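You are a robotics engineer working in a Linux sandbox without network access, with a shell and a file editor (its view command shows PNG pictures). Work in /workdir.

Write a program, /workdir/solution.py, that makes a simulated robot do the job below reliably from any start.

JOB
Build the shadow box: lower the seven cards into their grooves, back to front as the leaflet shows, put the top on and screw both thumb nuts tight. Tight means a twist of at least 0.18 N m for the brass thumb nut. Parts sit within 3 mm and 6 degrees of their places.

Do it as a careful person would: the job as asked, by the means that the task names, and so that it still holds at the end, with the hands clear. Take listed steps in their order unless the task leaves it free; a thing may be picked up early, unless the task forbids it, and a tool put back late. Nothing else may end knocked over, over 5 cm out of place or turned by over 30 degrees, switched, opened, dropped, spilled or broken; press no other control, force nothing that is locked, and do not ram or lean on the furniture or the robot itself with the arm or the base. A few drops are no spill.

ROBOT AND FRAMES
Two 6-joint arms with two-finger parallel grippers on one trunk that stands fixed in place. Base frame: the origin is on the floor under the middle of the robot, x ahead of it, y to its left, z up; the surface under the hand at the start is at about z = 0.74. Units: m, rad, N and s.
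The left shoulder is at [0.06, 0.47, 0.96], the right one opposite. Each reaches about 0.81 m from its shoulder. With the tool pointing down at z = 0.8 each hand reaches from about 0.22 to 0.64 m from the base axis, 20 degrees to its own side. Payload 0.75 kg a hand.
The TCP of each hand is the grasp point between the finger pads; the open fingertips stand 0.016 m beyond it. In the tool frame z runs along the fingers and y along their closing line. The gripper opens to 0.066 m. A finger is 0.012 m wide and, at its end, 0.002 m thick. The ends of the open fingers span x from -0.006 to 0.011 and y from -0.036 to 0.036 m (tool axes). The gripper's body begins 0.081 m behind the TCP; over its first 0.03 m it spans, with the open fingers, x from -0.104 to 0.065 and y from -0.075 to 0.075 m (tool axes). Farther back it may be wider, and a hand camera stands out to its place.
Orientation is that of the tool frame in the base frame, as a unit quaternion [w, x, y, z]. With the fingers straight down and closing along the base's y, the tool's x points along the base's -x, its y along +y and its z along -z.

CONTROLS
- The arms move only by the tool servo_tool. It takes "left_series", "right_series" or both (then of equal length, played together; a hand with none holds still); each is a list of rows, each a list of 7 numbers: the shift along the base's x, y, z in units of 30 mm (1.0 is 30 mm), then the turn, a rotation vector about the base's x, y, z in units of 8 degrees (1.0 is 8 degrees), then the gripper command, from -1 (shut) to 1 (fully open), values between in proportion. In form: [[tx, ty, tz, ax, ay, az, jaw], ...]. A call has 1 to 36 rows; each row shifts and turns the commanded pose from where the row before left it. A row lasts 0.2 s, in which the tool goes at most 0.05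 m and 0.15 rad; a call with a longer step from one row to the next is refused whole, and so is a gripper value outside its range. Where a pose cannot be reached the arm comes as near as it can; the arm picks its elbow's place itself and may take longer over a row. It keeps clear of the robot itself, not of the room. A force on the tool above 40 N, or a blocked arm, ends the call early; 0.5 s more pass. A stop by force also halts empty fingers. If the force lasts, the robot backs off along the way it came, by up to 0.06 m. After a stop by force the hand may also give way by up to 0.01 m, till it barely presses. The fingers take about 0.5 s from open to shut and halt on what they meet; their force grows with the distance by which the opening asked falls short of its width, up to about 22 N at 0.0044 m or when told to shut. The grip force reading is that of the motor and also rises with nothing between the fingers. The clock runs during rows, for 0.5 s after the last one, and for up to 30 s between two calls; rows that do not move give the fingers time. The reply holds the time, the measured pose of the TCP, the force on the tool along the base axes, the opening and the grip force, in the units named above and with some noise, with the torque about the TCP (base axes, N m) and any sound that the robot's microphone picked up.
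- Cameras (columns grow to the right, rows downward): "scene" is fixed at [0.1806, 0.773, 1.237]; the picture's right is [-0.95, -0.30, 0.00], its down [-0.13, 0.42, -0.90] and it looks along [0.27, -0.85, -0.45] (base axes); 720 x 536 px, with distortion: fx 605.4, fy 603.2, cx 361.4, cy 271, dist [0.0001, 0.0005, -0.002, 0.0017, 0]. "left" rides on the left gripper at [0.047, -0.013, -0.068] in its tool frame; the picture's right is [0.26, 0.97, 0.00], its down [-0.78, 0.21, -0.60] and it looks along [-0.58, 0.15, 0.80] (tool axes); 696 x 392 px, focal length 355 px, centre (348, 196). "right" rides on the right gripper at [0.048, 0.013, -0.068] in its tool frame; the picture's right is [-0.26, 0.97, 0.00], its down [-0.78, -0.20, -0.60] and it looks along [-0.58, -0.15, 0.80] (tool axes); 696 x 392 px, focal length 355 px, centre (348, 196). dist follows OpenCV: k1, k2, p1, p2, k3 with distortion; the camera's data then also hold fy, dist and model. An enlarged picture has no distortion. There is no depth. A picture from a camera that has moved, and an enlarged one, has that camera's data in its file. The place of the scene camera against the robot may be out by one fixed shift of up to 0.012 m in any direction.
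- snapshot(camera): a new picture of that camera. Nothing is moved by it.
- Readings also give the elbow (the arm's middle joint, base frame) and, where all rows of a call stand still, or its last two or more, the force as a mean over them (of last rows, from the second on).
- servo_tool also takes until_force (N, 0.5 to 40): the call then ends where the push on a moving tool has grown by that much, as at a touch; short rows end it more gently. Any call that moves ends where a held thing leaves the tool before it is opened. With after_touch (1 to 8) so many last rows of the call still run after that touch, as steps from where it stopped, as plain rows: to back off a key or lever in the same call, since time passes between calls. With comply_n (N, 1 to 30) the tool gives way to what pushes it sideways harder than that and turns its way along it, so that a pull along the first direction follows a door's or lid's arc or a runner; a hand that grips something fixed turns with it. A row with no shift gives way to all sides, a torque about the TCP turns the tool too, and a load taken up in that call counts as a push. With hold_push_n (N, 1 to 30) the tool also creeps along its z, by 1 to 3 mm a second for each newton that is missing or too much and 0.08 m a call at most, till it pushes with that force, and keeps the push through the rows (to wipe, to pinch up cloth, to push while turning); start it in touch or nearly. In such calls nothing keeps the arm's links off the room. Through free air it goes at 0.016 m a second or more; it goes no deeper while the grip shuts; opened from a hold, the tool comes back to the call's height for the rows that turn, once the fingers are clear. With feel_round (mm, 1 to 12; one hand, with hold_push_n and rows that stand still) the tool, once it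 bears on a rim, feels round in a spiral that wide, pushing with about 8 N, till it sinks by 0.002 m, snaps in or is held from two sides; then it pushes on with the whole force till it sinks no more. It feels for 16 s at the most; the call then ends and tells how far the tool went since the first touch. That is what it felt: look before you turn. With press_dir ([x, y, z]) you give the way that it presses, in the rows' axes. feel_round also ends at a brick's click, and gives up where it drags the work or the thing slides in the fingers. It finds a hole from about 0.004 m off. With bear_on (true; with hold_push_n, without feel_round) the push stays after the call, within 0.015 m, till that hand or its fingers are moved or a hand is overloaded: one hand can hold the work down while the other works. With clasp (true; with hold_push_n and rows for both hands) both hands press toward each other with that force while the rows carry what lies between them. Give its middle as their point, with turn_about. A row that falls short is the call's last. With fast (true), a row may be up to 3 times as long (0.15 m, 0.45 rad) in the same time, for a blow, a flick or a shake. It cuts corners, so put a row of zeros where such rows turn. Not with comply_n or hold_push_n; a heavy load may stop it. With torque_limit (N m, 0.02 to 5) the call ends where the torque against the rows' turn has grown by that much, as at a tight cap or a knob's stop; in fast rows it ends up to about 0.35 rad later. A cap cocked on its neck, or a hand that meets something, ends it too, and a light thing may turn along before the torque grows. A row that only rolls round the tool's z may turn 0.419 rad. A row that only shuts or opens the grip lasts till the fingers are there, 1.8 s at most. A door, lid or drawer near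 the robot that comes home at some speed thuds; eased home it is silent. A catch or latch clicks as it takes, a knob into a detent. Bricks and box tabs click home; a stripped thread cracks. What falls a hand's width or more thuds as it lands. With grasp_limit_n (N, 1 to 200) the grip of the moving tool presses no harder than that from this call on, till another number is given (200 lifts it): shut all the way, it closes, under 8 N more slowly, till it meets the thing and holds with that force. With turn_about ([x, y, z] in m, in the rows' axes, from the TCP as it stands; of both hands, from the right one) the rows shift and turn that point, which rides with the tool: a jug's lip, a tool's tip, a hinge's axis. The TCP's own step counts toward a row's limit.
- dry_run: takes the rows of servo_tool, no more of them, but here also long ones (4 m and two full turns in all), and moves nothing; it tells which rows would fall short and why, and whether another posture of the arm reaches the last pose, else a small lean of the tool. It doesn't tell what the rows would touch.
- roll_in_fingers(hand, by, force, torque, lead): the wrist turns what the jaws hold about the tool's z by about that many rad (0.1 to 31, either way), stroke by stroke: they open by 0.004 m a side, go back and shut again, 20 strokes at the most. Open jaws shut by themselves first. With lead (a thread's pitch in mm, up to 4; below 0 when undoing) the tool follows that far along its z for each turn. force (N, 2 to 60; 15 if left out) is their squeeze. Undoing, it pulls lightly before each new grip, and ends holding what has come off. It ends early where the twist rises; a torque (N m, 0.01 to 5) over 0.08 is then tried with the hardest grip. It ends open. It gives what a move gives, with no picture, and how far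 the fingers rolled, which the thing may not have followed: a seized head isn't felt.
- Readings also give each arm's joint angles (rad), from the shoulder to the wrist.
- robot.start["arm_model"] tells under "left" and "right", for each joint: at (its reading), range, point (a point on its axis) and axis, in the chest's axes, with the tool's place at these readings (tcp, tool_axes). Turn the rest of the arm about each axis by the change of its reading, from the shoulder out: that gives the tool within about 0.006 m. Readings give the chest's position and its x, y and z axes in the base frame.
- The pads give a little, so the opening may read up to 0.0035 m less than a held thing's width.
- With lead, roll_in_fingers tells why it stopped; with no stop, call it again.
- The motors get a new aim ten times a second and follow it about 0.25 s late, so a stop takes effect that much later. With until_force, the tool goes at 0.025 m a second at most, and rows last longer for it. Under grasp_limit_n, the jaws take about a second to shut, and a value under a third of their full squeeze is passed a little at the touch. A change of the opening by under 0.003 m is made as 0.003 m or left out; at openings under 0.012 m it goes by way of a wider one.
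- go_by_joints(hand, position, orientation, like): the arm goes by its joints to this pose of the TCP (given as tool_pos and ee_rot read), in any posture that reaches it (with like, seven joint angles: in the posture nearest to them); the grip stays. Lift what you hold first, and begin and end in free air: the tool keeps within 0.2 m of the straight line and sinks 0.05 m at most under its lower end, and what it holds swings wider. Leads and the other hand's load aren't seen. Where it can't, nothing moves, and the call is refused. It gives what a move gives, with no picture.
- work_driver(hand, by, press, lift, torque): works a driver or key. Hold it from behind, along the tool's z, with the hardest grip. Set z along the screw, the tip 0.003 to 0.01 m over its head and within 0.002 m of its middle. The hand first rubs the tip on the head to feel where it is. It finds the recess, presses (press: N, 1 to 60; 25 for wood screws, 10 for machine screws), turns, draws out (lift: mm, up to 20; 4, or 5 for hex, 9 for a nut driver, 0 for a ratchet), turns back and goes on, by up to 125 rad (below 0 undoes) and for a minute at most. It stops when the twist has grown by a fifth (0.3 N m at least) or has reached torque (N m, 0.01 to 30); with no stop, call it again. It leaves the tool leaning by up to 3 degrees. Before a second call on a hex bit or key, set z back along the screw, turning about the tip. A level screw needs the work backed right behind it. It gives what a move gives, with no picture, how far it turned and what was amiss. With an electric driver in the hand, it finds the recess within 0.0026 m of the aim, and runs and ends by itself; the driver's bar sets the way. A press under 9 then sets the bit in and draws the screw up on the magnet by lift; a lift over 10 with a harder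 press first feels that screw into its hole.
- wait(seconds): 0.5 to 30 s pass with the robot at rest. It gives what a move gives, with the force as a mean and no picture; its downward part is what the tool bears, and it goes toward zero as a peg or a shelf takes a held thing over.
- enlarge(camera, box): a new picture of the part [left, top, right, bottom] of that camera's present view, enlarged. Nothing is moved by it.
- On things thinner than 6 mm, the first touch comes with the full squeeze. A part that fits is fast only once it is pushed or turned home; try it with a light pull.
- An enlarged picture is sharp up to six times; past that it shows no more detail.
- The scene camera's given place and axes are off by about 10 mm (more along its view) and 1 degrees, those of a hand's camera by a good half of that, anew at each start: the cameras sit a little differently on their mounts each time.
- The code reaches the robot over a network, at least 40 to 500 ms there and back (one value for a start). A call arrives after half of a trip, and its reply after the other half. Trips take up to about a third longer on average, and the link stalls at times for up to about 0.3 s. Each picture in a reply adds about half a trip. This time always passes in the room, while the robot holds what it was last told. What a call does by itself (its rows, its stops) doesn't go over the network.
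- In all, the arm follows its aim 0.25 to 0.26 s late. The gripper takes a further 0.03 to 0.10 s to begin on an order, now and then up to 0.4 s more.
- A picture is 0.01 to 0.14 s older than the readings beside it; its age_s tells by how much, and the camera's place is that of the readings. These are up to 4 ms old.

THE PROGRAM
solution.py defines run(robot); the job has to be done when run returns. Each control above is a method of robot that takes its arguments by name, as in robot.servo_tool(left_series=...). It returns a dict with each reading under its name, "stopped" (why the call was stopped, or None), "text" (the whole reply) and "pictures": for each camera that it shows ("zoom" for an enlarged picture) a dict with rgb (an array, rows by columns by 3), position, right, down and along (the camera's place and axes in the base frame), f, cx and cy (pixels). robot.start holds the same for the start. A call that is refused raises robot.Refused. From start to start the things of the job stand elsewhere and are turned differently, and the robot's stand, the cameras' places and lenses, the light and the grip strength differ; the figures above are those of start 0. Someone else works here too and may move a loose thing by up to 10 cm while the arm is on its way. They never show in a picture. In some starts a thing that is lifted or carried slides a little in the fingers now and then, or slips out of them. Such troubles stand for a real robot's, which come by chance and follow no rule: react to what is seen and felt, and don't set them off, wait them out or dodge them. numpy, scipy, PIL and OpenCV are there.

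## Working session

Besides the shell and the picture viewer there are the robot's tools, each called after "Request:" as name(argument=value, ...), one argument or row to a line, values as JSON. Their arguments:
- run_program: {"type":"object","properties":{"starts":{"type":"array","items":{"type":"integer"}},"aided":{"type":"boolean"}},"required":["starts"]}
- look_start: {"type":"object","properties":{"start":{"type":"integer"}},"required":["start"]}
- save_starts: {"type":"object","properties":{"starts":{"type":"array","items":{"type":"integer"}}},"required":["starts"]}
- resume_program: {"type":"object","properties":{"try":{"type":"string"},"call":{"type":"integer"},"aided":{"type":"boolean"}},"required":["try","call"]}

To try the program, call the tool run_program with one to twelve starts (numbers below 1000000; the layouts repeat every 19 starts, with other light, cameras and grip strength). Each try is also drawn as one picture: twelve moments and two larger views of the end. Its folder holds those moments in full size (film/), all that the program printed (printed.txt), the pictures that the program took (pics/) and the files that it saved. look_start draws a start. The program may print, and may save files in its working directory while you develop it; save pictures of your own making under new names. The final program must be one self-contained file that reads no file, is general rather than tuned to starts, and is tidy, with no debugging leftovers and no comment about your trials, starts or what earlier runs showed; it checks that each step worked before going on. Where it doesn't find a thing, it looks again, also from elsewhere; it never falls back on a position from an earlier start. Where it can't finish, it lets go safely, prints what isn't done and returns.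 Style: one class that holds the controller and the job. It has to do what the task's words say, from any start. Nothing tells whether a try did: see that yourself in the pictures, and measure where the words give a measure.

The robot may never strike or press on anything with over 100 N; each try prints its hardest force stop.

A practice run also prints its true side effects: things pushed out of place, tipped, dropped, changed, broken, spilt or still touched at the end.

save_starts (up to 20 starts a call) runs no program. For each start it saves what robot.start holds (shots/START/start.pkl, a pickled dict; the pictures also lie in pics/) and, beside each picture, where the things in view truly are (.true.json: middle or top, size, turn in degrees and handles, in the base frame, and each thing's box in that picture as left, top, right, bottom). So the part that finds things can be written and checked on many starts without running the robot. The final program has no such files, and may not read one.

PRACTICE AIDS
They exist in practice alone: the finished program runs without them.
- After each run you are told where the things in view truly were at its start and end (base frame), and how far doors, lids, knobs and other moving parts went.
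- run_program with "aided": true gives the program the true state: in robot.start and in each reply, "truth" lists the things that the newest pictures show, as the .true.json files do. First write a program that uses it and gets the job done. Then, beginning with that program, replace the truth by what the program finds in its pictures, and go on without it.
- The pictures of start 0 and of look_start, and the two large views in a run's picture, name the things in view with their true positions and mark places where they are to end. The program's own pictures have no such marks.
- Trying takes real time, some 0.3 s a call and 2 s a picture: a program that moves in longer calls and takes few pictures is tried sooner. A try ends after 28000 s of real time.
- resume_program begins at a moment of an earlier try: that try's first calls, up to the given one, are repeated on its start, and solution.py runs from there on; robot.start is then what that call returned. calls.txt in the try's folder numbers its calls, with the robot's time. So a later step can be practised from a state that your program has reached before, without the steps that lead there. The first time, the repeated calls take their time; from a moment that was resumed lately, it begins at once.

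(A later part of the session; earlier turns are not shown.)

```bash
cd /workdir && ls && ls src dev && wc -l src/*.py && cat solution.py && cat dev/harness.py && cat dev/build.py
```

```text
dev
pics
runs
shots
solution.py
src
src_old1
start0
t.py
t2.py
tab.py
dev:
__pycache__
ba.py
base.py
build.py
harness.py
job.py
mont.py
parts.py
tools.py
vis.py

src:
a_geometry.py
b_models.py
c_fit.py
e_robot.py
f_find.py
g_frame.py
h_cards.py
i_top.py
j_nuts.py
k_job.py
  135 src/a_geometry.py
   81 src/b_models.py
  166 src/c_fit.py
  188 src/e_robot.py
  196 src/f_find.py
   91 src/g_frame.py
   76 src/h_cards.py
   81 src/i_top.py
  151 src/j_nuts.py
   37 src/k_job.py
 1202 total
import sys; sys.path.insert(0,'/workdir/dev')
from harness import *
def run(robot):
    s=Dev(robot)
    try:
        s.survey()
    finally: s.dump()
import sys,pickle,time,traceback,numpy as np
sys.path.insert(0,'/workdir/dev')
import job
from job import *
np.set_printoptions(precision=2,suppress=True,linewidth=200)
class Dev(ShadowBox):
    def __init__(s,robot):
        s.ncall=0; s.pics=[]; s.out=open('log.txt','w'); s.t0=time.time(); s.tag=''; s.moves=[]
        super().__init__(robot)
    def say(s,*a):
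        print('%3d %5.1f'%(s.ncall,s.state['time_s']),*a,file=s.out,flush=True)
    def note(s,*a): s.say(*[round(float(x),3) if isinstance(x,(float,np.floating)) else x for x in a])
    def call(s,name,**k):
        r=super().call(name,**k); s.ncall+=1
        if name not in('servo_tool','snapshot','enlarge','wait') or r['stopped']:
            s.say('  ',name,'STOP' if r['stopped'] else '',r['stopped'],[l for l in r['text'].split('\n') if not l.startswith(('left_','right_','chest','time_s','truth','left joints','right joints'))])
        return r
    def move(s,hand,*goals,**k):
        q0=s.angles(hand); r=super().move(hand,*goals,**k); T=s.tool(hand); g=goals[-1]
        q1=s.angles(hand); qg=inverse(s.arms[hand],g,q1+s.offsets[hand])-s.offsets[hand]
        s.moves.append((hand,q0,qg,q1))
        s.say('  mv',hand,np.round(g[:3,3]*1e3),np.round(tool_angles(g)/DEG),'err',np.round((T[:3,3]-g[:3,3])*1e3,1),'%.1fdeg'%(s.miss(hand,g)[1]/DEG),'st %.3f'%s.stretch(hand,g),'F',s.state[hand+'_contact_force'],'op',s.state[hand+'_opening'])
        return r
    def look(s,hand,*a,**k):
        p=super().look(hand,*a,**k)
        s.pics.append({**{k:p[k] for k in ('f','cx','cy','hand','angles','opening','turned')},'png':cv2.imencode('.png',p['rgb'])[1],'tag':s.tag,'call':s.ncall,'truth':s.state.get('truth'),'both':{h:(s.angles(h),s.state[h+'_opening']) for h in SIDE}})
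        return p
    def dump(s,name='log.pkl'):
        d={k:v for k,v in s.__dict__.items() if k not in('robot','out')}
        if name!='log.pkl': d['pics']=[]
        d['start']=s.__dict__.get('start') or s.robot.start
        pickle.dump(d,open(name,'wb')); s.say('DUMP',name)
def restore(f):
    d=pickle.load(open(f,'rb')); s=Dev.__new__(Dev); s.__dict__.update(d); s.out=sys.stdout
    s.robot=type('R',(),{'start':d['start']})
    for p in s.pics: p['rgb']=cv2.imdecode(p['png'],1)
    return s

def resume(robot,f):
    s=restore(f); s.robot=robot; s.state=robot.start; s.out=open('log.txt','w'); s.pics=[]
    return s
import glob
src='\n\n'.join(open(f).read() for f in sorted(glob.glob('/workdir/src/[a-z]_*.py')))
import re
src=re.sub(r'\n{3,}(    (?:def |# |@))',r'\n\n\1',src)
open('/workdir/dev/job.py','w').write(src)
```

```bash
cd /workdir && cat src/a_geometry.py src/b_models.py
```

```text
"""Build the shadow box: seven cards into their grooves, the top on, both thumb nuts tight.

Every part is found by its colour and then measured by fitting an outline model to the edges in a
hand camera's picture. The arms' joint offsets are calibrated on the frame. While one hand sets a
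part in, the other one watches it and the frame together.
"""
import cv2
import numpy as np
from numpy.linalg import inv, norm
from scipy.optimize import least_squares
from scipy.spatial.transform import Rotation

MM = 0.001
DEG = np.pi / 180
SIDE = {"left": 1, "right": -1}
OTHER = {"left": "right", "right": "left"}
DOWN = np.diag([-1.0, 1.0, -1.0])
JOINTS = [0, 1, 3, 4, 5, 6]
OPEN = 0.066
REACH = 0.592
FINGERTIP = np.array([3.8, 0, 16]) * MM

# The cards from back to front, as the leaflet shows them.
CARDS = ["yellow", "pink", "purple", "blue", "teal", "green", "black"]
GROOVES = dict(zip(CARDS, np.linspace(27, -27, 7) * MM))
CARD_HEIGHT, CARD_END, STUD_Y = 84 * MM, 59 * MM, 67 * MM

# Heights over the frame's foot.
GROOVE_FOOT, WALL_TOP, NUT_SEAT, THREAD_TOP, STUD_TOP = np.array([10, 95, 100.6, 105.7, 116]) * MM

# The twist that a nut is given, as the wrist reads it: the 0.18 N m asked for, the joint's friction and a reserve.
TIGHT = 0.28

# Ranges of hue, saturation and brightness, with the tray's floor as white.
PAINTS = {"yellow": ((37, 60), (0.58, 1), (0.25, 2)), "pink": ((315, 352), (0.22, 0.7), (0.35, 2)),
          "purple": ((252, 290), (0.3, 1), (0.15, 2)), "blue": ((208, 242), (0.42, 1), (0.15, 2)),
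          "teal": ((165, 200), (0.4, 1), (0.15, 2)), "green": ((90, 145), (0.33, 1), (0.12, 2)),
          "black": ((0, 360), (0, 0.35), (0, 0.3)), "oak": ((20, 34.5), (0.37, 0.72), (0.15, 1.1)),
          "brass": ((32, 45), (0.7, 1), (0.2, 1.2)), "tray": ((0, 360), (0, 0.14), (0.5, 2))}


class Trouble(Exception):
    """A step could not be done."""


# Poses are 4 x 4 matrices.

def rotmat(vector):
    return cv2.Rodrigues(np.array(vector, float))[0]


def rotvec(matrix):
    return Rotation.from_matrix(matrix).as_rotvec()


def pose(place=(0, 0, 0), axes=np.eye(3)):
    result = np.eye(4)
    result[:3, :3], result[:3, 3] = axes, place
    return result


def shift(x=0, y=0, z=0):
    return pose((x, y, z))


def level(place, yaw):
    return pose(place, rotmat([0, 0, yaw]))


def yaw_of(T):
    return np.arctan2(T[1, 0] - T[0, 1], T[0, 0] + T[1, 1])


def twist(step):
    return pose(step[:3], rotmat(step[3:]))


def untwist(T):
    return np.r_[T[:3, 3], rotvec(T[:3, :3])]


def apply(T, points):
    return np.asarray(points) @ T[:3, :3].T + T[:3, 3]


def unit(vectors):
    return vectors / np.maximum(norm(vectors, axis=-1, keepdims=True), 1e-12)


def wrap(angle, period=2 * np.pi):
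    return (angle + period / 2) % period - period / 2


def tool_pose(place, yaw, lean=(0, 0)):
    """The tool pointing down, turned by yaw and then leant about the x and y axes."""
    return pose(place, rotmat([*lean, 0]) @ rotmat([0, 0, yaw]) @ DOWN)


def tool_angles(T):
    """Yaw and lean of a tool pose."""
    axis = np.cross([0, 0, -1], T[:3, 2])
    lean = unit(axis) * np.arctan2(norm(axis), -T[2, 2])
    return np.r_[yaw_of(rotmat(-lean) @ T[:3, :3] @ DOWN), lean[:2]]


def between(start, end, pace):
    """Poses along the straight way from start to end, one for each row."""
    a, b = (np.r_[T[:3, 3], tool_angles(T)] for T in (start, end))
    turn = abs(b[3] - a[3]) + norm(b[4:] - a[4:])
    count = int(max(norm(b[:3] - a[:3]) / pace, turn / min(0.12, 5 * pace))) + 1
    return [tool_pose(v[:3], v[3], v[4:]) for v in np.linspace(a, b, count + 1)[1:]]


def forward(arm, angles):
    """The tool's pose and its Jacobian."""
    T, axes, points = np.eye(4), [], []
    for axis, point, angle in zip(arm["axes"], arm["points"], angles - arm["zero"]):
        axes.append(T[:3, :3] @ axis)
        points.append(apply(T, point))
        turn = rotmat(axis * angle)
        T = T @ pose(point - turn @ point, turn)
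    T = T @ arm["tool"]
    return T, np.hstack([np.cross(axes, T[:3, 3] - points), axes]).T


def inverse(arm, goal, angles):
    """The joint angles next to the given ones that put the tool at goal."""
    for _ in range(40):
        T, J = forward(arm, angles)
        error = np.r_[goal[:3, 3] - T[:3, 3], rotvec(goal[:3, :3] @ T[:3, :3].T)]
        if np.abs(error).max() < 1e-5:
            break
        step = np.linalg.solve(J.T @ J + 1e-5 * np.eye(6), J.T @ error)
        angles = angles + step / max(1, np.abs(step).max() / 0.3)
    return angles
# A model is a set of convex solids with their edges. Sizes are given in mm.

def loft(low, high, fine=False):
    """The solid between two polygons. The edges of a fine one are fitted only from close by."""
    low, high = np.array(low, float) * MM, np.array(high, float) * MM
    n = len(low)
    k = np.arange(n)
    after = np.roll(k, -1)
    caps = [np.cross(p[1] - p[0], p[2] - p[1]) for p in (low, high)]
    normals = unit(np.vstack([np.cross(low[after] - low, high - low)] + caps))
    anchors = np.vstack([low, low[0], high[0]])
    corners = np.vstack([low, high])
    normals *= np.sign(((anchors - corners.mean(0)) * normals).sum(1))[:, None]
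    return dict(corners=corners, planes=np.c_[normals, (normals * anchors).sum(1)],
                a=np.vstack([low, low, high]), b=np.vstack([high, low[after], high[after]]),
                n1=normals[np.r_[k, k, k]], n2=normals[np.r_[np.roll(k, 1), [n] * n, [n + 1] * n]],
                fine=np.full(3 * n, fine))


def rectangle(x, y, z):
    return [(x[0], y[0], z), (x[1], y[0], z), (x[1], y[1], z), (x[0], y[1], z)]


def block(x, y, z, fine=False):
    return loft(rectangle(x, y, z[0]), rectangle(x, y, z[1]), fine)


def cone(x, y, z, radii, fine=False, sides=16):
    a = np.arange(sides) * 2 * np.pi / sides
    return loft(*[np.c_[x + r * np.cos(a), y + r * np.sin(a), np.full(sides, h)] for r, h in zip(radii, z)], fine)


def model(solids, creases=True):
    result = {key: np.concatenate([s[key] for s in solids]) for key in ("a", "b", "n1", "n2", "fine", "planes")}
    result["crease"] = ((result["n1"] * result["n2"]).sum(1) < 0.8) & creases
    result["hulls"] = [s["corners"] for s in solids]
    result["first"] = np.cumsum([0] + [len(s["planes"]) for s in solids[:-1]])
    return result


def frame_solids():
    """Origin on the tray under the middle of the base, x toward the back."""
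    inside, rail = (-60, 60), (-39.1, -34.3)
    solids = [block((-47.3, 47), (-82, 82), (3.6, 10)), block((34.6, 38.7), inside, (10, 94.8)),
              block(rail, inside, (89.7, 94.8)), block(rail, inside, (10, 17.1), True)]
    for s in (1, -1):
        wall = [(60, 10), (74, 10), (74, 95), (62, 95), (60, 88.6)]
        solids += [loft(*[[(x, s * y, z) for y, z in wall] for x in (-39.1, 38.3)]),
                   block(rail, (s * 54.6, s * 60), (17.1, 89.7), True),
                   cone(0, s * 67, (95, 114.9), (2.3, 2.3), sides=12),
                   cone(0, s * 67, (114.9, 116.6), (2.3, 1), True, 12)]
        rib = [(-3, 10), (3, 10), (3, 88.6), (1, 95), (-1, 95), (-3, 88.6)]
        for middle in np.arange(8) * 9 - 31.5:
            solids.append(loft(*[[(middle + x, s * y, z) for x, z in rib] for y in (54.5, 62)], True))
    return solids


def top_solids(z):
    return ([block((-43.2, 43.2), (-80, 80), (z, z + 5.7)), cone(0, 0, (z + 9, z + 22.2), (10.7, 10.7), True)]
            + [cone(0, y, (z + 4.7, z + 5.7), (3.25, 3.25), True, 12) for y in (-67, 67)])


def card_model():
    """Origin in the middle of the lower edge, x through the card."""
    outline = [(-56.8, 0), (56.8, 0), (59, 7), (59, 84), (-59, 84), (-59, 7)]
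    return model([loft(*[[(x, y, z) for y, z in outline] for x in (-1.2, 1.2)])], creases=False)


def finger_model(opening, whole=False):
    """Both fingers in the tool's frame: the outlines of their ends, or all the room that they take."""
    x, y, z = ((-25, 23), (6, 33), -50) if whole else ((-13.9, 16.15), (3.55, 17.15), -20)
    half, solids = opening / MM / 2, []
    for s in (1, -1):
        finger = loft(rectangle((-1.2, 8.8), s * (half + np.array([0.1, 1.75])), 16), rectangle(x, s * (half + np.array(y)), z))
        solids.append({**finger, **{key: finger[key][:8] for key in ("a", "b", "n1", "n2", "fine")}})
    return model(solids, creases=False)


FRAME, TOP, BOX = model(frame_solids()), model(top_solids(0)), model(frame_solids() + top_solids(95))
CARD, BULK = card_model(), model([block((-48, 48), (-83, 83), (0, 120))])
NUT = model([cone(0, 0, (3.8, 13), (12.85, 12.85), sides=24), cone(0, 0, (12, 13), (2.8, 2.8), True, 12)])
```

```bash
cd /workdir && cat src/c_fit.py src/e_robot.py
```

```text
# Fitting models to pictures. T is the pose of the model in the camera's frame.

def project(pic, points):
    return pic["f"] * points[..., :2] / np.maximum(points[..., 2:], 1e-3) + [pic["cx"], pic["cy"]]


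def hidden(shape, eye, points, margin):
    """Which of the points the shape, grown by margin, hides from the eye."""
    normals, distance = shape["planes"][:, :3], shape["planes"][:, 3] + margin
    slope = (eye - points) @ normals.T
    t = (distance - points @ normals.T) / np.where(np.abs(slope) < 1e-12, 1e-12, slope)
    enter = np.maximum.reduceat(np.where(slope < 0, t, 0), shape["first"], axis=1)
    leave = np.minimum.reduceat(np.where(slope >= 0, t, 1), shape["first"], axis=1)
    return (np.maximum(enter, 0) < np.minimum(leave, 1)).any(1)


def edge_points(pic, shape, T, spacing, fine=True, blockers=()):
    """Points on the edges in view, with their pixels and the edges' outward normals in the picture."""
    eye = inv(T)[:3, 3]
    a, b = shape["a"], shape["b"]
    front1, front2 = (((eye - a) * shape[n]).sum(1) > 0 for n in ("n1", "n2"))
    edges = np.flatnonzero(((front1 != front2) | (front1 & shape["crease"])) & (fine | ~shape["fine"]))
    along = project(pic, apply(T, b[edges])) - project(pic, apply(T, a[edges]))
    length = norm(along, axis=1)
    count = np.clip(np.round(length / spacing), length > 2, 150).astype(int)
    owner = np.repeat(np.arange(len(edges)), count)
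    t = (np.arange(len(owner)) - (np.cumsum(count) - count)[owner] + 0.5) / count[owner]
    points = a[edges][owner] + t[:, None] * (b - a)[edges][owner]
    seen = apply(T, points)
    pixels = project(pic, seen)
    size = np.array(pic["clear"].shape[::-1])
    keep = (seen[:, 2] > 0.02) & ((pixels > 4) & (pixels < size - 4)).all(1)
    keep[keep] = pic["clear"][tuple(pixels[keep, ::-1].astype(int).T)]
    keep[keep] = ~hidden(shape, eye, points[keep], -0.25 * MM)
    for other, place in blockers:
        back = inv(place)
        keep[keep] = ~hidden(other, back[:3, 3], apply(back, seen[keep]), 0.5 * MM)
    normals = (unit(along)[:, ::-1] * [-1, 1])[owner]
    outward = project(pic, apply(T, points + MM * (shape["n1"] + shape["n2"])[edges][owner])) - pixels
    normals[(normals * outward).sum(1) < 0] *= -1
    return points[keep], pixels[keep], normals[keep]


def sample(image, pixels):
    return cv2.remap(image, np.float32(pixels), None, cv2.INTER_LINEAR, borderMode=cv2.BORDER_REPLICATE)


def nearby_edges(pic, pixels, normals, reach):
    """Offsets and strengths of the three strongest edges along each normal; with paint, only where it ends."""
    steps = np.arange(-reach - 2, reach + 2.01, 0.5)
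    profile = 0
    for aside in (-2, 0, 2):
        at = (pixels + aside * normals[:, ::-1] * [1, -1])[:, None] + steps[:, None] * normals[:, None]
        profile += sample(pic["tone"], at) / 3
    slope = np.sqrt(((profile[:, 2:] - profile[:, :-2]) ** 2).mean(2))
    middle = slope[:, 1:-1]
    contrast = middle / (profile[:, 2:-2].mean(2) + 25)
    peaks = np.where((middle > slope[:, :-2]) & (middle >= slope[:, 2:]) & (contrast > 0.012), contrast, 0)
    if "paint" in pic:
        inner, outer = (sample(pic["paint"], pixels[:, None] + (steps[2:-2, None] + d) * normals[:, None]) for d in (-2.5, 2.5))
        peaks *= inner - outer > 0.3
    k = np.argsort(-peaks, axis=1)[:, :3]
    strength = np.take_along_axis(peaks, k, 1)
    strength[strength < 0.25 * strength[:, :1]] = 0
    a, b, c = (np.take_along_axis(slope, k + i, 1) for i in range(3))
    offsets = steps[k + 2] + 0.25 * (a - c) / np.minimum(a - 2 * b + c, -1e-9)
    return np.where(strength > 0, offsets, 1e3), strength


def refine(pic, shape, T, spread, blockers=(), reaches=(8, 5, 3, 2)):
    """Pull the model onto the nearest edges; spread is how far it may shift and turn in its own axes.

    Returns the pose, the share of its edges that were found, and the fit's information matrix.
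    """
    start, prior = inv(T), np.diag(np.array(spread, float) ** -2)
    for reach in reaches:
        points, pixels, normals = edge_points(pic, shape, T, 6, reach < 4, blockers)
        if len(points) < 10:
            return T, 0, prior
        offsets, strength = nearby_edges(pic, pixels, normals, reach)
        targets = (pixels * normals).sum(1)[:, None] + offsets
        for width in np.linspace(reach, max(reach / 2, 1.3), 4):
            seen = apply(T, points)
            misses = targets - (project(pic, seen) * normals).sum(1)[:, None]
            weights = np.minimum(strength / 0.05, 1) * np.maximum(1 - (misses / width) ** 2, 0) ** 2
            best = np.arange(len(points)), weights.argmax(1)
            miss, weight = misses[best], weights[best]
            depth = seen[:, 2:]
            pull = pic["f"] / depth * np.c_[normals, -(normals * seen[:, :2] / depth).sum(1)] @ T[:3, :3]
            J = np.c_[pull, np.cross(points, pull)] / width
            information = J.T @ (J * weight[:, None]) + prior
            T = T @ twist(np.linalg.solve(information, J.T @ (weight * miss) / width - prior @ untwist(start @ T)))
    return T, weight.mean(), information


def edge_maps(pic, cell=3):
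    """For twelve directions, a coarse map of how well the picture's edges agree with it."""
    if "maps" not in pic:
        tone = pic["paint"] if "paint" in pic else np.log(pic["tone"] + 25)
        gx, gy = (np.atleast_3d(cv2.Sobel(tone, cv2.CV_32F, *d, scale=1 / 8)) for d in ((1, 0), (0, 1)))
        xx, yy, xy = (cv2.blur(v.mean(2), (3, 3)) for v in (gx * gx, gy * gy, gx * gy))
        size = np.hypot(xx - yy, 2 * xy) + 1e-9
        strong = np.minimum(np.sqrt(size) / 0.03, 1)
        pic["maps"] = []
        for angle in np.arange(12, dtype=np.float32) * np.float32(np.pi / 6):
            agree = strong * np.maximum(((xx - yy) * np.cos(angle) + 2 * xy * np.sin(angle)) / size, 0) ** 4
            agree = cv2.GaussianBlur(cv2.dilate(agree, np.ones((cell + 1, cell + 1))), (0, 0), cell / 2)[::cell, ::cell]
            pic["maps"].append(agree - 0.6 * cv2.GaussianBlur(agree, (0, 0), 6))
    return pic["maps"]


def fit(pic, shape, guesses, radius, spread, blockers=(), slide=False, reaches=(8, 5, 3, 2), cell=3):
    """Move each guess over the picture by up to radius pixels and refine the likeliest ones.

    A guess is moved by turning it about the camera or, with slide, by shifting it.
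    """
    n = int(radius / cell) + 1
    maps = [np.pad(m, n + 1) for m in edge_maps(pic, cell)]
    found = []
    for T in guesses:
        points, pixels, normals = edge_points(pic, shape, T, 3 * cell, False, blockers)
        if len(points) < 10:
            continue
        directions = np.round(np.arctan2(normals[:, 1], normals[:, 0]) / np.pi * 12).astype(int) % 12
        cells = np.round(pixels / cell).astype(int) + 1
        votes = sum(maps[d][v:v + 2 * n + 1, u:u + 2 * n + 1] for (u, v), d in zip(cells, directions))
        move = (np.array(np.unravel_index(votes.argmax(), votes.shape))[::-1] - n) * cell
        ray = np.r_[pixels.mean(0) - [pic["cx"], pic["cy"]], pic["f"]]
        if slide:
            moved = shift(*move / pic["f"] / np.mean(1 / apply(T, points)[:, 2]))
        else:
            moved = pose(axes=rotmat(np.cross(unit(ray), unit(ray + [*move, 0]))))
        found.append((votes.max() / len(points), moved @ T))
    found.sort(key=lambda item: -item[0])
    fits = [refine(pic, shape, T, spread, blockers, reaches) for _, T in found[:4]]
    return max(fits, key=lambda item: item[1], default=(None, 0, None))


def soften(image):
    return cv2.GaussianBlur(np.float32(image), (0, 0), 0.8)


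def variant(pic, **changes):
    return {**{key: value for key, value in pic.items() if key != "maps"}, **changes}


def painted(pic, colour):
    """The picture with a map of where it has that colour."""
    low, high = np.float32(PAINTS[colour]).T.copy()
    hsv = cv2.cvtColor(pic["tone"] / pic["white"], cv2.COLOR_RGB2HSV)
    return variant(pic, paint=soften((cv2.inRange(hsv, low, high) > 0) & pic["clear"]))


def silhouette(pic, shape, T, grow=0):
    mask = np.zeros(pic["rgb"].shape[:2], np.uint8)
    for hull in shape["hulls"]:
        corners = apply(T, hull)
        if corners[:, 2].min() > 0.002:
            cv2.fillConvexPoly(mask, cv2.convexHull(np.int32(project(pic, corners) * 8)), 1, shift=3)
    return cv2.dilate(mask, np.ones((2 * grow + 1, 2 * grow + 1))) > 0


def painted_share(pic, shape, T):
    """How much of the shape has the picture's paint, where a share of two thirds counts as all."""
    inside = pic["paint"][silhouette(pic, shape, T) & pic["clear"]]
    return min(1.5 * inside.mean(), 1) if inside.size else 0
class ShadowBox:
    """The controller of both arms and the job."""

    def __init__(self, robot):
        self.robot = robot
        self.state = robot.start
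        self.arms, self.mounts = {}, {}
        chest = pose(self.state["chest position"], Rotation.from_matrix(np.transpose(self.state["chest axes"])).as_matrix())
        for hand in SIDE:
            given = self.state["arm_model"][hand]
            axes = Rotation.from_matrix(np.transpose(given["tool_axes"])).as_matrix()
            self.arms[hand] = dict(zero=np.array(given["at"])[JOINTS], tool=chest @ pose(given["tcp"], axes),
                                   axes=unit(np.array(given["axis"])[JOINTS]) @ chest[:3, :3].T,
                                   points=apply(chest, np.array(given["point"])[JOINTS]))
            self.mounts[hand] = inv(self.reading(hand)) @ self.stated_camera(self.state["pictures"][hand])
        self.lenses, self.eyes, self.whites = self.state["pictures"], dict(self.mounts), {}
        self.offsets = {hand: np.zeros(6) for hand in SIDE}
        self.slack = {hand: np.zeros(6) for hand in SIDE}
        self.jaws = {hand: OPEN for hand in SIDE}
        self.spindles = {hand: self.reading(hand)[:3, 2] for hand in SIDE}
        self.floor = 0.745
        self.frame, self.home, self.shape = None, None, FRAME
        self.places, self.fitted, self.taken = {}, [], {}

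    # The arms

    def call(self, name, **arguments):
        reply = getattr(self.robot, name)(**arguments)
        if "left_tool_pos" in reply:
            self.state = reply
        return reply

    def reading(self, hand):
        w, x, y, z = self.state[hand + "_ee_rot"]
        return pose(self.state[hand + "_tool_pos"], Rotation.from_quat([x, y, z, w]).as_matrix())

    def angles(self, hand):
        """The joint readings, sharpened by the tool's reading."""
        return inverse(self.arms[hand], self.reading(hand), np.array(self.state[hand + "_joint angles"])[JOINTS])

    def tool(self, hand):
        """Where the tool truly is."""
        return forward(self.arms[hand], self.angles(hand) + self.offsets[hand])[0]

    def stretch(self, hand, T):
        """The distance from the shoulder to the wrist with the tool at T."""
        arm = self.arms[hand]
        return norm(apply(T @ inv(arm["tool"]), arm["points"][4]) - arm["points"][1])

    def play(self, hand, steps, **options):
        """Send steps of shift and turn. Returns why the arm was stopped, if it was."""
        rows = [[*(step[:3] / 0.03).tolist(), *(step[3:] / (8 * DEG)).tolist(), 2 * self.jaws[hand] / OPEN - 1] for step in steps]
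        for step in steps:
            self.spindles[hand] = rotmat(step[3:]) @ self.spindles[hand]
        for first in range(0, len(rows), 36):
            stopped = self.call("servo_tool", **{hand + "_series": rows[first:first + 36]}, **options)["stopped"]
            if stopped:
                return stopped
        return None

    def move(self, hand, *goals, pace=0.03, jaw=None, pressing=False):
        """Go straight through the goals; each joint's friction is overcome by leading it.

        What a pressing move falls short by is taken back at the start of the next one.
        """
        arm, offsets = self.arms[hand], self.offsets[hand]
        if jaw is not None:
            self.jaws[hand] = jaw
        path = [self.tool(hand)]
        for goal in goals:
            path += between(path[-1], goal, pace)
        angles, lead = self.angles(hand), 0.0
        aims = [angles + self.slack[hand]]
        for T in path[1:] + path[-1:]:
            before, angles = angles, inverse(arm, T, angles + offsets) - offsets
            stiction = np.array([2.5, 7 + 31 * self.stretch(hand, T), 6, 2, 4, 2.5]) / 1000
            lead = np.clip(lead + np.clip(20 * (angles - before), -stiction, stiction), -stiction, stiction)
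            aims.append(angles + lead)
        aims = [forward(arm, aim)[0] for aim in aims + [angles]]
        stopped = self.play(hand, [np.r_[b[:3, 3] - a[:3, 3], rotvec(b[:3, :3] @ a[:3, :3].T)] for a, b in zip(aims, aims[1:])])
        self.slack[hand] = (angles - self.angles(hand)) * (pressing and not stopped)
        return stopped

    def miss(self, hand, goal):
        """How far the tool is from the goal: the distance, and the angle."""
        error = untwist(inv(goal) @ self.tool(hand))
        return norm(error[:3]), norm(error[3:])

    def settle(self, hand, goal, within=1.2 * MM, tries=4):
        for _ in range(tries):
            distance, angle = self.miss(hand, goal)
            if distance < within and angle < 8 * within:
                break
            self.move(hand, goal, pace=0.015)

    def reachable(self, hand, T):
        """T, drawn in toward the shoulder as far as needed."""
        inward = unit((self.arms[hand]["points"][1] - T[:3, 3]) * [1, 1, 0])
        while self.stretch(hand, T) > REACH and T[0, 3] > 0.1:
            T = pose(2 * MM * inward) @ T
        return T

    def rise(self, hand, by, pace=0.02):
        self.move(hand, self.reachable(hand, shift(z=by) @ self.tool(hand)), pace=pace)

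    def travel(self, hand, goal, clear=0.17):
        """Go to the goal by way of a height at which the hand clears everything on the tray."""
        way = [shift(z=self.floor + clear - T[2, 3]) @ T for T in (self.tool(hand), goal) if T[2, 3] < self.floor + clear]
        self.move(hand, *[self.reachable(hand, T) for T in way + [goal]])

    def grip(self, hand, opening, **options):
        self.jaws[hand] = opening
        self.play(hand, np.zeros((1, 6)), **options)
        return self.state[hand + "_opening"]

    def grasp(self, hand, grip, opening, width=None):
        """Come down to the grip's pose with that opening, and shut the jaws on a thing of that width."""
        self.move(hand, shift(z=0.02) @ grip, jaw=opening)
        self.settle(hand, shift(z=0.02) @ grip, 2.5 * MM)
        self.move(hand, grip, pace=0.012)
        self.settle(hand, grip, 1.5 * MM)
        self.taken[hand] = self.tool(hand)
        self.note("grip", self.grip(hand, 0), self.state[hand + "_finger_force"])
        if width and abs(self.state[hand + "_opening"] + 1.5 * MM - width) > 4 * MM:
            raise Trouble("the fingers missed it")

    def release(self, hand, opening):
        self.grip(hand, opening)
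        self.taken.pop(hand, None)
        self.rise(hand, 0.05)
        self.jaws[hand] = OPEN

    # The cameras

    @staticmethod
    def stated_camera(picture):
        axes = np.transpose([picture[key] for key in ("right", "down", "along")])
        return pose(picture["position"], Rotation.from_matrix(axes).as_matrix())

    def viewpoint(self, hand, target, azimuth, dip, distance):
        """The tool pose from which the hand's camera looks at the target."""
        eye = self.mounts[hand]
        along = np.array([np.cos(azimuth) * np.cos(dip), np.sin(azimuth) * np.cos(dip), -np.sin(dip)])
        across = np.array([-np.sin(azimuth), np.cos(azimuth), 0])
        own_along = eye[:3, 2]
        own_across = unit(np.array([0, 1, 0]) - own_along * own_along[1])
        axes = np.transpose([along, across, np.cross(along, across)]) @ [own_along, own_across, np.cross(own_along, own_across)]
        return pose(target - distance * along - axes @ eye[:3, 3], axes)

    def look(self, hand, target=None, zoom=1):
        """A picture by the hand's camera, enlarged round the target if one is given."""
        if target is None:
            given = self.call("snapshot", camera=hand)["pictures"][hand]
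            turned = np.eye(4)
        else:
            whole = self.lenses[hand]
            size = np.array(whole["rgb"].shape[1::-1])
            half = size / zoom / 2
            middle = project(whole, apply(inv(self.tool(hand) @ self.eyes[hand]), target))
            middle = np.clip(middle, half, size - half)
            box = [int(v) for v in np.round(np.r_[middle - half, middle + half])]
            given = self.call("enlarge", camera=hand, box=box)["pictures"]["zoom"]
            turned = pose(axes=(inv(self.reading(hand) @ self.mounts[hand]) @ self.stated_camera(given))[:3, :3])
        pic = {key: given[key] for key in ("rgb", "f", "cx", "cy")}
        pic.update(hand=hand, angles=self.angles(hand), opening=self.state[hand + "_opening"], turned=turned)
        return self.develop(pic)

    def develop(self, pic):
        hand = pic["hand"]
        fingers = finger_model(pic["opening"], whole=True)
        pic["clear"] = ~silhouette(pic, fingers, inv(self.eyes[hand] @ pic["turned"]), 3)
        pic["tone"] = soften(pic["rgb"])
        if hand not in self.whites:
            colours = pic["tone"][pic["clear"]]
            bright = colours.max(1)
            grey = (bright > 0.6 * np.percentile(bright, 90)) & (np.ptp(colours, axis=1) < 0.2 * bright)
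            self.whites[hand] = np.median(colours[grey] if grey.sum() > 100 else colours, axis=0)
        pic["white"] = self.whites[hand]
        return pic

    def camera(self, pic):
        hand = pic["hand"]
        return forward(self.arms[hand], pic["angles"] + self.offsets[hand])[0] @ self.eyes[hand] @ pic["turned"]

    def view(self, hand, target, azimuth, dip, distance, zoom=1):
        """Go and look at the target; the azimuth counts toward the other hand's side."""
        self.travel(hand, self.viewpoint(hand, target, -SIDE[hand] * azimuth * DEG, dip * DEG, distance))
        return self.look(hand, target if zoom > 1 else None, zoom)
```

```bash
cd /workdir && cat src/f_find.py src/g_frame.py
```

```text
    # Finding things

    def find_eye(self, pic):
        """The camera's place on its hand, from the outlines of the open fingers."""
        hand = pic["hand"]
        bright = pic["rgb"].max(2, keepdims=True).repeat(3, 2)
        whole = variant(pic, clear=np.ones_like(pic["clear"]))
        fingers, spread = finger_model(pic["opening"]), [0.01] * 3 + [0.006] * 3
        guesses = [shift(x, y, z) @ inv(self.mounts[hand] @ pic["turned"]) for z in np.linspace(-0.016, 0.016, 9)
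                   for x in np.linspace(-0.012, 0.012, 5) for y in np.linspace(-0.012, 0.012, 5)]
        T, _, _ = fit(variant(whole, tone=soften(np.clip(bright, 50, 125))), fingers, guesses, 21, spread,
                      slide=True, reaches=(10, 8, 5, 4))
        T, quality, _ = refine(variant(whole, tone=soften(bright)), fingers, T, spread, reaches=(3, 2))
        return quality, inv(pic["turned"] @ T)

    def on_plane(self, pic, pixel, height):
        """The point at that height over the tray's floor that the pixel shows."""
        camera = self.camera(pic)
        ray = camera[:3, :3] @ [pixel[0] - pic["cx"], pixel[1] - pic["cy"], pic["f"]]
        return camera[:3, 3] + ray * (self.floor + height - camera[2, 3]) / min(ray[2], -1e-6)

    def patches(self, pic, height, least):
        """Where the picture's paint lies on the table in patches of at least that area, largest first."""
        joined = cv2.morphologyEx(np.uint8(pic["paint"] > 0.5), cv2.MORPH_CLOSE, np.ones((5, 5)))
        _, _, stats, middles = cv2.connectedComponentsWithStats(joined)
        found = []
        for area, pixel in zip(stats[1:, cv2.CC_STAT_AREA], middles[1:]):
            if area > 20:
                point = self.on_plane(pic, pixel, height)
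                area *= (norm(point - self.camera(pic)[:3, 3]) / pic["f"]) ** 2
                if area > least and 0.15 < point[0] < 0.78 and abs(point[1]) < 0.65:
                    found.append((area, point - [0, 0, height]))
        return [point for _, point in sorted(found, key=lambda item: -item[0])[:4]]

    def fit_standing(self, pic, shape, guesses, within, spread, blockers=()):
        """Fit a thing that stands at the guesses' height, up to within from them. Returns its pose and the quality."""
        camera = self.camera(pic)
        back = inv(camera)
        middle = (shape["a"].max(0) + shape["a"].min(0)) / 2
        for radius in (within, 0.006):
            radius *= pic["f"] / norm(apply(back @ guesses[0], middle))
            T, quality, _ = fit(pic, shape, [back @ guess for guess in guesses], min(radius, 150), spread, blockers)
            if T is None:
                return None, 0
            found = camera @ T
            height = guesses[0][2, 3] + middle[2] - self.floor
            guesses = [level(self.on_plane(pic, project(pic, apply(T, middle)), height) - middle, yaw_of(found))]
        return found, quality * self.share_in_view(pic, shape, T)

    @staticmethod
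    def share_in_view(pic, shape, T):
        wide = variant(pic, cx=pic["cx"] + 500, cy=pic["cy"] + 500, clear=np.pad(np.ones_like(pic["clear"]), 500, "edge"))
        return len(edge_points(pic, shape, T, 6, False)[0]) / max(len(edge_points(wide, shape, T, 6, False)[0]), 1)

    def spot_frame(self, pic):
        """The frame's pose in the camera's frame and the quality, with nothing known of its place."""
        best = (None, 0)
        for point in self.patches(painted(pic, "oak"), 0.05, 0.005):
            guesses = []
            for yaw in np.arange(-30, 31, 10) * DEG:
                T = inv(self.camera(pic)) @ level(point, yaw)
                middle = apply(T, [0, 0, 0.05])
                guesses += [pose(middle * farther, rotmat(unit(middle) * roll * DEG)) @ T
                            for roll in (-4, 0, 4) for farther in np.linspace(-0.12, 0.12, 7)]
            T, quality, _ = fit(pic, self.shape, guesses, 0.08 * pic["f"], [0.02] * 3 + [0.1] * 3)
            if quality > best[1] and self.share_in_view(pic, self.shape, T) > 0.6:
                best = (T, quality)
        return best

    def sight_frame(self, pic, blockers=()):
        """The frame's pose in the camera's frame and the quality, sought first where it was last seen."""
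        expected = inv(self.camera(pic)) @ self.frame
        blockers = list(blockers) + [(shape, expected @ place) for shape, place in self.fitted]
        middle = apply(expected, [0, 0, 0.05])
        for radius, changes in ((0.03, [(0, 0)]), (0.08, [(f, r) for f in np.linspace(-0.06, 0.06, 7) for r in (-3, 0, 3)])):
            guesses = [pose(middle * farther, rotmat(unit(middle) * roll * DEG)) @ expected for farther, roll in changes]
            T, quality, _ = fit(pic, self.shape, guesses, radius * pic["f"], [0.02] * 3 + [0.1] * 3, blockers)
            if quality > 0.6:
                break
        return (T, quality) if quality > 0.5 else self.spot_frame(pic)

    def spot(self, pic, part):
        """The pose and the quality of the best match for a loose part in the picture."""
        back = inv(self.camera(pic))
        pic = variant(pic, clear=pic["clear"] & ~silhouette(pic, BULK, back @ self.frame))
        if part in CARDS:
            pic = painted(pic, part)
            spread = [0.01, 0.01, 0.002, 0.005, 0.02, 0.05]
            found = [self.fit_standing(pic, CARD, [level(point, yaw) for yaw in np.arange(-84, 85, 6) * DEG], 0.05, spread)
                     for point in self.patches(pic, 0.04, 0.0005)]
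        elif part == "nut":
            brass, spread = painted(pic, "brass"), [0.01, 0.01, 0.001, 0.003, 0.003, 0.01]
            found = [self.fit_standing(pic, NUT, [level(point, 0)], 0.01, spread) for point in self.patches(brass, 0.01, 0.0002)]
            found = [(T, quality * painted_share(brass, NUT, back @ T)) for T, quality in found if quality]
        else:
            oak, found = painted(pic, "oak"), []
            for point in self.patches(oak, 0.015, 0.002):
                guesses = [back @ level(point + [0, 0, 0.009], yaw) for yaw in np.arange(0, 180, 6) * DEG]
                T, quality, _ = fit(pic, TOP, guesses, 0.12 * pic["f"], [0.02] * 3 + [0.1] * 3, reaches=(12, 8, 5, 3, 2))
                if quality:
                    found.append((inv(back) @ T, quality * self.share_in_view(pic, TOP, T) * painted_share(oak, TOP, T)))
        return max(found, key=lambda item: item[1], default=(None, 0))

    def nearer_hand(self, point):
        return "left" if point[1] > self.frame[1, 3] else "right"

    def find(self, part):
        """Look for a loose part: where it was last seen, and then all over the table."""
        targets = [self.places[part][:3, 3]] if part in self.places else []
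        targets += [self.home[:3, 3] + [x, side * y, 0] for x, y in ((0, 0.32), (0, 0.16), (-0.15, 0.3), (-0.15, 0.1), (0.12, 0.3), (0, 0.45))
                    for side in (1, -1)]
        for target in targets:
            for _ in range(2):
                hand = self.nearer_hand(target)
                T, quality = self.spot(self.view(hand, target + [0, 0, 0.03], 0, 60, 0.31), part)
                self.note("find", part, quality, None if T is None else untwist(T) * [1e3, 1e3, 1e3, 57, 57, 57])
                if quality < 0.25:
                    break
                if quality > 0.45 and norm((T[:3, 3] - target)[:2]) < 0.05:
                    self.places[part] = T
                    return T
                target = T[:3, 3]
        raise Trouble("it is nowhere to be seen")

    def calibrate(self, sightings):
        """Fit the joint offsets, the cameras' places and the frame's pose to all sightings of the frame."""
        corners = np.array([[x, y, z] for x in (-0.039, 0.039) for y in (-0.074, 0.074) for z in (0, WALL_TOP)])
        first = self.camera(sightings[0][0]) @ sightings[0][1]
        start = np.r_[first[:2, 3], self.floor, yaw_of(first), np.zeros(24)]
        spread = np.r_[1, 1, 0.005, 1, ([0.012, 0.007, 0.012, 0.035, 0.035, 0.045] + [0.0005] * 3 + [0.003] * 3) * 2]
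        eyes = dict(self.eyes)

        def adopt(values):
            self.frame, self.floor = level(values[:3], values[3]), values[2]
            for hand, own in zip(SIDE, values[4:].reshape(2, 12)):
                self.offsets[hand], self.eyes[hand] = own[:6], eyes[hand] @ twist(own[6:])

        def misses(values):
            adopt(values)
            apart = [(project(pic, apply(inv(self.camera(pic)) @ self.frame, corners)) - project(pic, apply(T, corners))) / pic["f"]
                     for pic, T in sightings]
            return np.r_[np.ravel(apart) / 0.002, (values - start) / spread]

        result = least_squares(misses, start, x_scale=0.01, loss="soft_l1")
        adopt(result.x)
        return norm(result.fun[:-len(start)].reshape(len(sightings), -1), axis=1) / 4

    def survey(self):
        """Look over the table, find the frame and calibrate the arms on it."""
        pics = []
        for aside, azimuth, dip in ((0.26, 0, 55), (0.0, 30, 50)):
            pics += [self.view(hand, np.array([0.47, -0.02 + SIDE[hand] * aside, 0.77]), azimuth, dip, 0.38) for hand in SIDE]
        for hand in SIDE:
            quality, self.eyes[hand] = max((self.find_eye(pic) for pic in pics if pic["hand"] == hand), key=lambda item: item[0])
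            self.note("eye", hand, quality)
        pics = [self.develop(pic) for pic in pics]
        sightings = []
        for pic in pics[2:]:
            T, quality = self.spot_frame(pic)
            self.note("frame", quality)
            if quality > 0.5:
                sightings.append((pic, T))
        self.calibrate(sightings)
        for hand in SIDE:
            for azimuth, dip, distance in ((10, 40, 0.28), (65, 30, 0.28)):
                pic = self.view(hand, apply(self.frame, [0, 0, 0.055]), azimuth, dip, distance, 1.3)
                T, quality = self.sight_frame(pic)
                self.note("frame", quality)
                if quality > 0.5:
                    sightings.append((pic, T))
                pics.append(pic)
        self.note("calibrated", self.calibrate(sightings), self.frame[:3, 3] / MM, yaw_of(self.frame) / DEG)
        self.home = self.frame
        self.rim = self.find_rim(pics)
        for hand in SIDE:
            pics.append(self.view(hand, apply(self.frame, [0.01, SIDE[hand] * 0.19, 0.05]), 8, 52, 0.33))
        for part in CARDS + ["top", "nut"]:
            for pic in pics[-2:] + pics[:4]:
                T, quality = self.spot(pic, part)
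                if quality > (0.45 if part in CARDS else 0.6):
                    self.places[part] = T
                    self.note(part, quality, T[:3, 3] / MM, rotvec(T[:3, :3]) / DEG)
                    break

    def find_rim(self, pics):
        """The x at which the tray's free floor ends in front of the frame."""
        xs = self.frame[0, 3] - np.arange(0.056, 0.25, 0.004)
        points = np.stack(np.broadcast_arrays(xs[:, None], self.frame[1, 3] + np.linspace(-0.09, 0.09, 19), self.floor), 2)
        free = np.zeros(points.shape[:2], bool)
        for pic in pics:
            pixels = project(pic, apply(inv(self.camera(pic)), points))
            free |= sample(np.pad(painted(pic, "tray")["paint"], 1), pixels + 1) > 0.5
        return xs[np.argmin(np.r_[free.mean(1)[:-1] > 0.85, False])]

    def note(self, *words):
        pass
    # The frame

    @staticmethod
    def pinch(hand, point, yaw, lean):
        """The tool pose that closes along the x axis of that yaw on the point, leaning toward its own side."""
        axes = rotmat([0, 0, yaw]) @ tool_pose((0, 0, 0), SIDE[hand] * 90 * DEG, (-SIDE[hand] * lean, 0))[:3, :3]
        return pose(point - axes @ FINGERTIP, axes)

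    def least_lean(self, hand, points, yaw):
        for lean in np.arange(24, 47, 2) * DEG:
            if all(self.stretch(hand, self.pinch(hand, point, yaw, lean)) < REACH for point in points):
                break
        return lean

    def watch(self, hand):
        """Bring the hand to where it sees the frame and what is held over it."""
        goal = self.reachable(hand, self.viewpoint(hand, apply(self.frame, [0, 0, 0.118]), -SIDE[hand] * 58 * DEG, 28 * DEG, 0.28))
        distance, angle = self.miss(hand, goal)
        if distance > 0.025 or angle > 0.07:
            self.travel(hand, goal)

    def see_with_frame(self, hand, blockers=()):
        """A picture by the other hand, in which the frame is measured anew."""
        watcher = OTHER[hand]
        pic = self.look(watcher, apply(self.frame, [0, 0, 0.128]), 1.2)
        back = inv(self.camera(pic))
        fingers = finger_model(self.state[hand + "_opening"], whole=True)
        pic["clear"] = pic["clear"] & ~silhouette(pic, fingers, back @ self.tool(hand), 3)
        T, quality = self.sight_frame(pic, [(shape, back @ place) for shape, place in blockers])
        self.note("frame", quality, None if T is None else untwist(inv(self.frame) @ inv(back) @ T) * [1e3, 1e3, 1e3, 57, 57, 57])
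        if quality < 0.45:
            raise Trouble("the frame is not in sight")
        self.frame = inv(back) @ T
        return pic

    def stud_stretch(self, place):
        """How far the arms must stretch to stand upright over the studs of a frame at that place."""
        return max(self.stretch(hand, tool_pose(apply(place, [0, side * STUD_Y, 0.12]), 0)) for hand, side in SIDE.items())

    def working_place(self):
        """The nearest free place on the tray at which both hands reach their studs from straight above."""
        x, y, _ = self.frame[:3, 3]
        ends = np.array([self.places[colour][1, 3] for colour in CARDS if colour in self.places]) - y
        room = [min([0.03, *(np.abs(ends[side * ends > 0]) - 0.16)]) for side in (-1, 1)]
        places = [level([to_x, to_y, self.floor], 0) for to_x in np.arange(min(self.rim + 0.062, x), x + MM, 0.004)
                  for to_y in y + np.linspace(-room[0], room[1], 13)]
        return min(places, key=lambda place: 20 * max(self.stud_stretch(place) - 0.562, 0) + norm((place - self.frame)[:2, 3]))

    def draw_frame_near(self):
        """Carry the frame by its back wall to the working place."""
        if self.stud_stretch(self.frame) < 0.575:
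            return
        goal = self.working_place()
        hand = "left" if self.frame[1, 3] > 0 else "right"
        wall = [36.6 * MM, 0, WALL_TOP - 0.014]
        self.watch(OTHER[hand])
        lean = self.least_lean(hand, [apply(self.frame, wall) + [0, 0, 0.02]], yaw_of(self.frame))
        self.travel(hand, self.pinch(hand, apply(self.frame, wall) + [0, 0, 0.07], yaw_of(self.frame), lean))
        self.see_with_frame(hand)
        self.grasp(hand, self.pinch(hand, apply(self.frame, wall), yaw_of(self.frame), lean), 0.026, 4 * MM)
        self.carry_frame(hand, goal)
        self.release(hand, 0.026)
        self.watch(OTHER[hand])
        self.see_with_frame(hand)
        if self.stud_stretch(self.frame) > max(self.stud_stretch(goal) + 0.008, 0.575):
            raise Trouble("the frame has not come along")

    def carry_frame(self, hand, goal):
        start, end = self.tool(hand), goal @ inv(self.frame) @ self.tool(hand)
        self.move(hand, self.reachable(hand, shift(z=0.008) @ start), pace=0.008)
        self.move(hand, shift(z=0.008) @ end, pace=0.015)
        self.settle(hand, shift(z=0.005) @ end, 3 * MM)
        self.move(hand, shift(z=-0.002) @ end, pace=0.006, pressing=True)
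        self.frame = goal

    def put_box_back(self):
        """Carry the finished box by its knob to where the frame stood."""
        if norm((self.frame - self.home)[:2, 3]) < 0.02:
            return
        hand = "left" if self.home[1, 3] > 0 else "right"
        self.watch(OTHER[hand])
        held, _ = self.round_grip(hand, [0, 0, WALL_TOP + 0.0105], self.frame, [self.home])
        self.travel(hand, shift(z=0.06) @ self.frame @ inv(held))
        self.see_with_frame(hand)
        self.grasp(hand, self.frame @ inv(held), 0.04, 21.4 * MM)
        self.carry_frame(hand, self.home)
        self.release(hand, 0.04)
        self.watch(OTHER[hand])
        self.see_with_frame(hand)
        if norm((self.frame - self.home)[:2, 3]) > 0.02:
            raise Trouble("the box has not come along")
```

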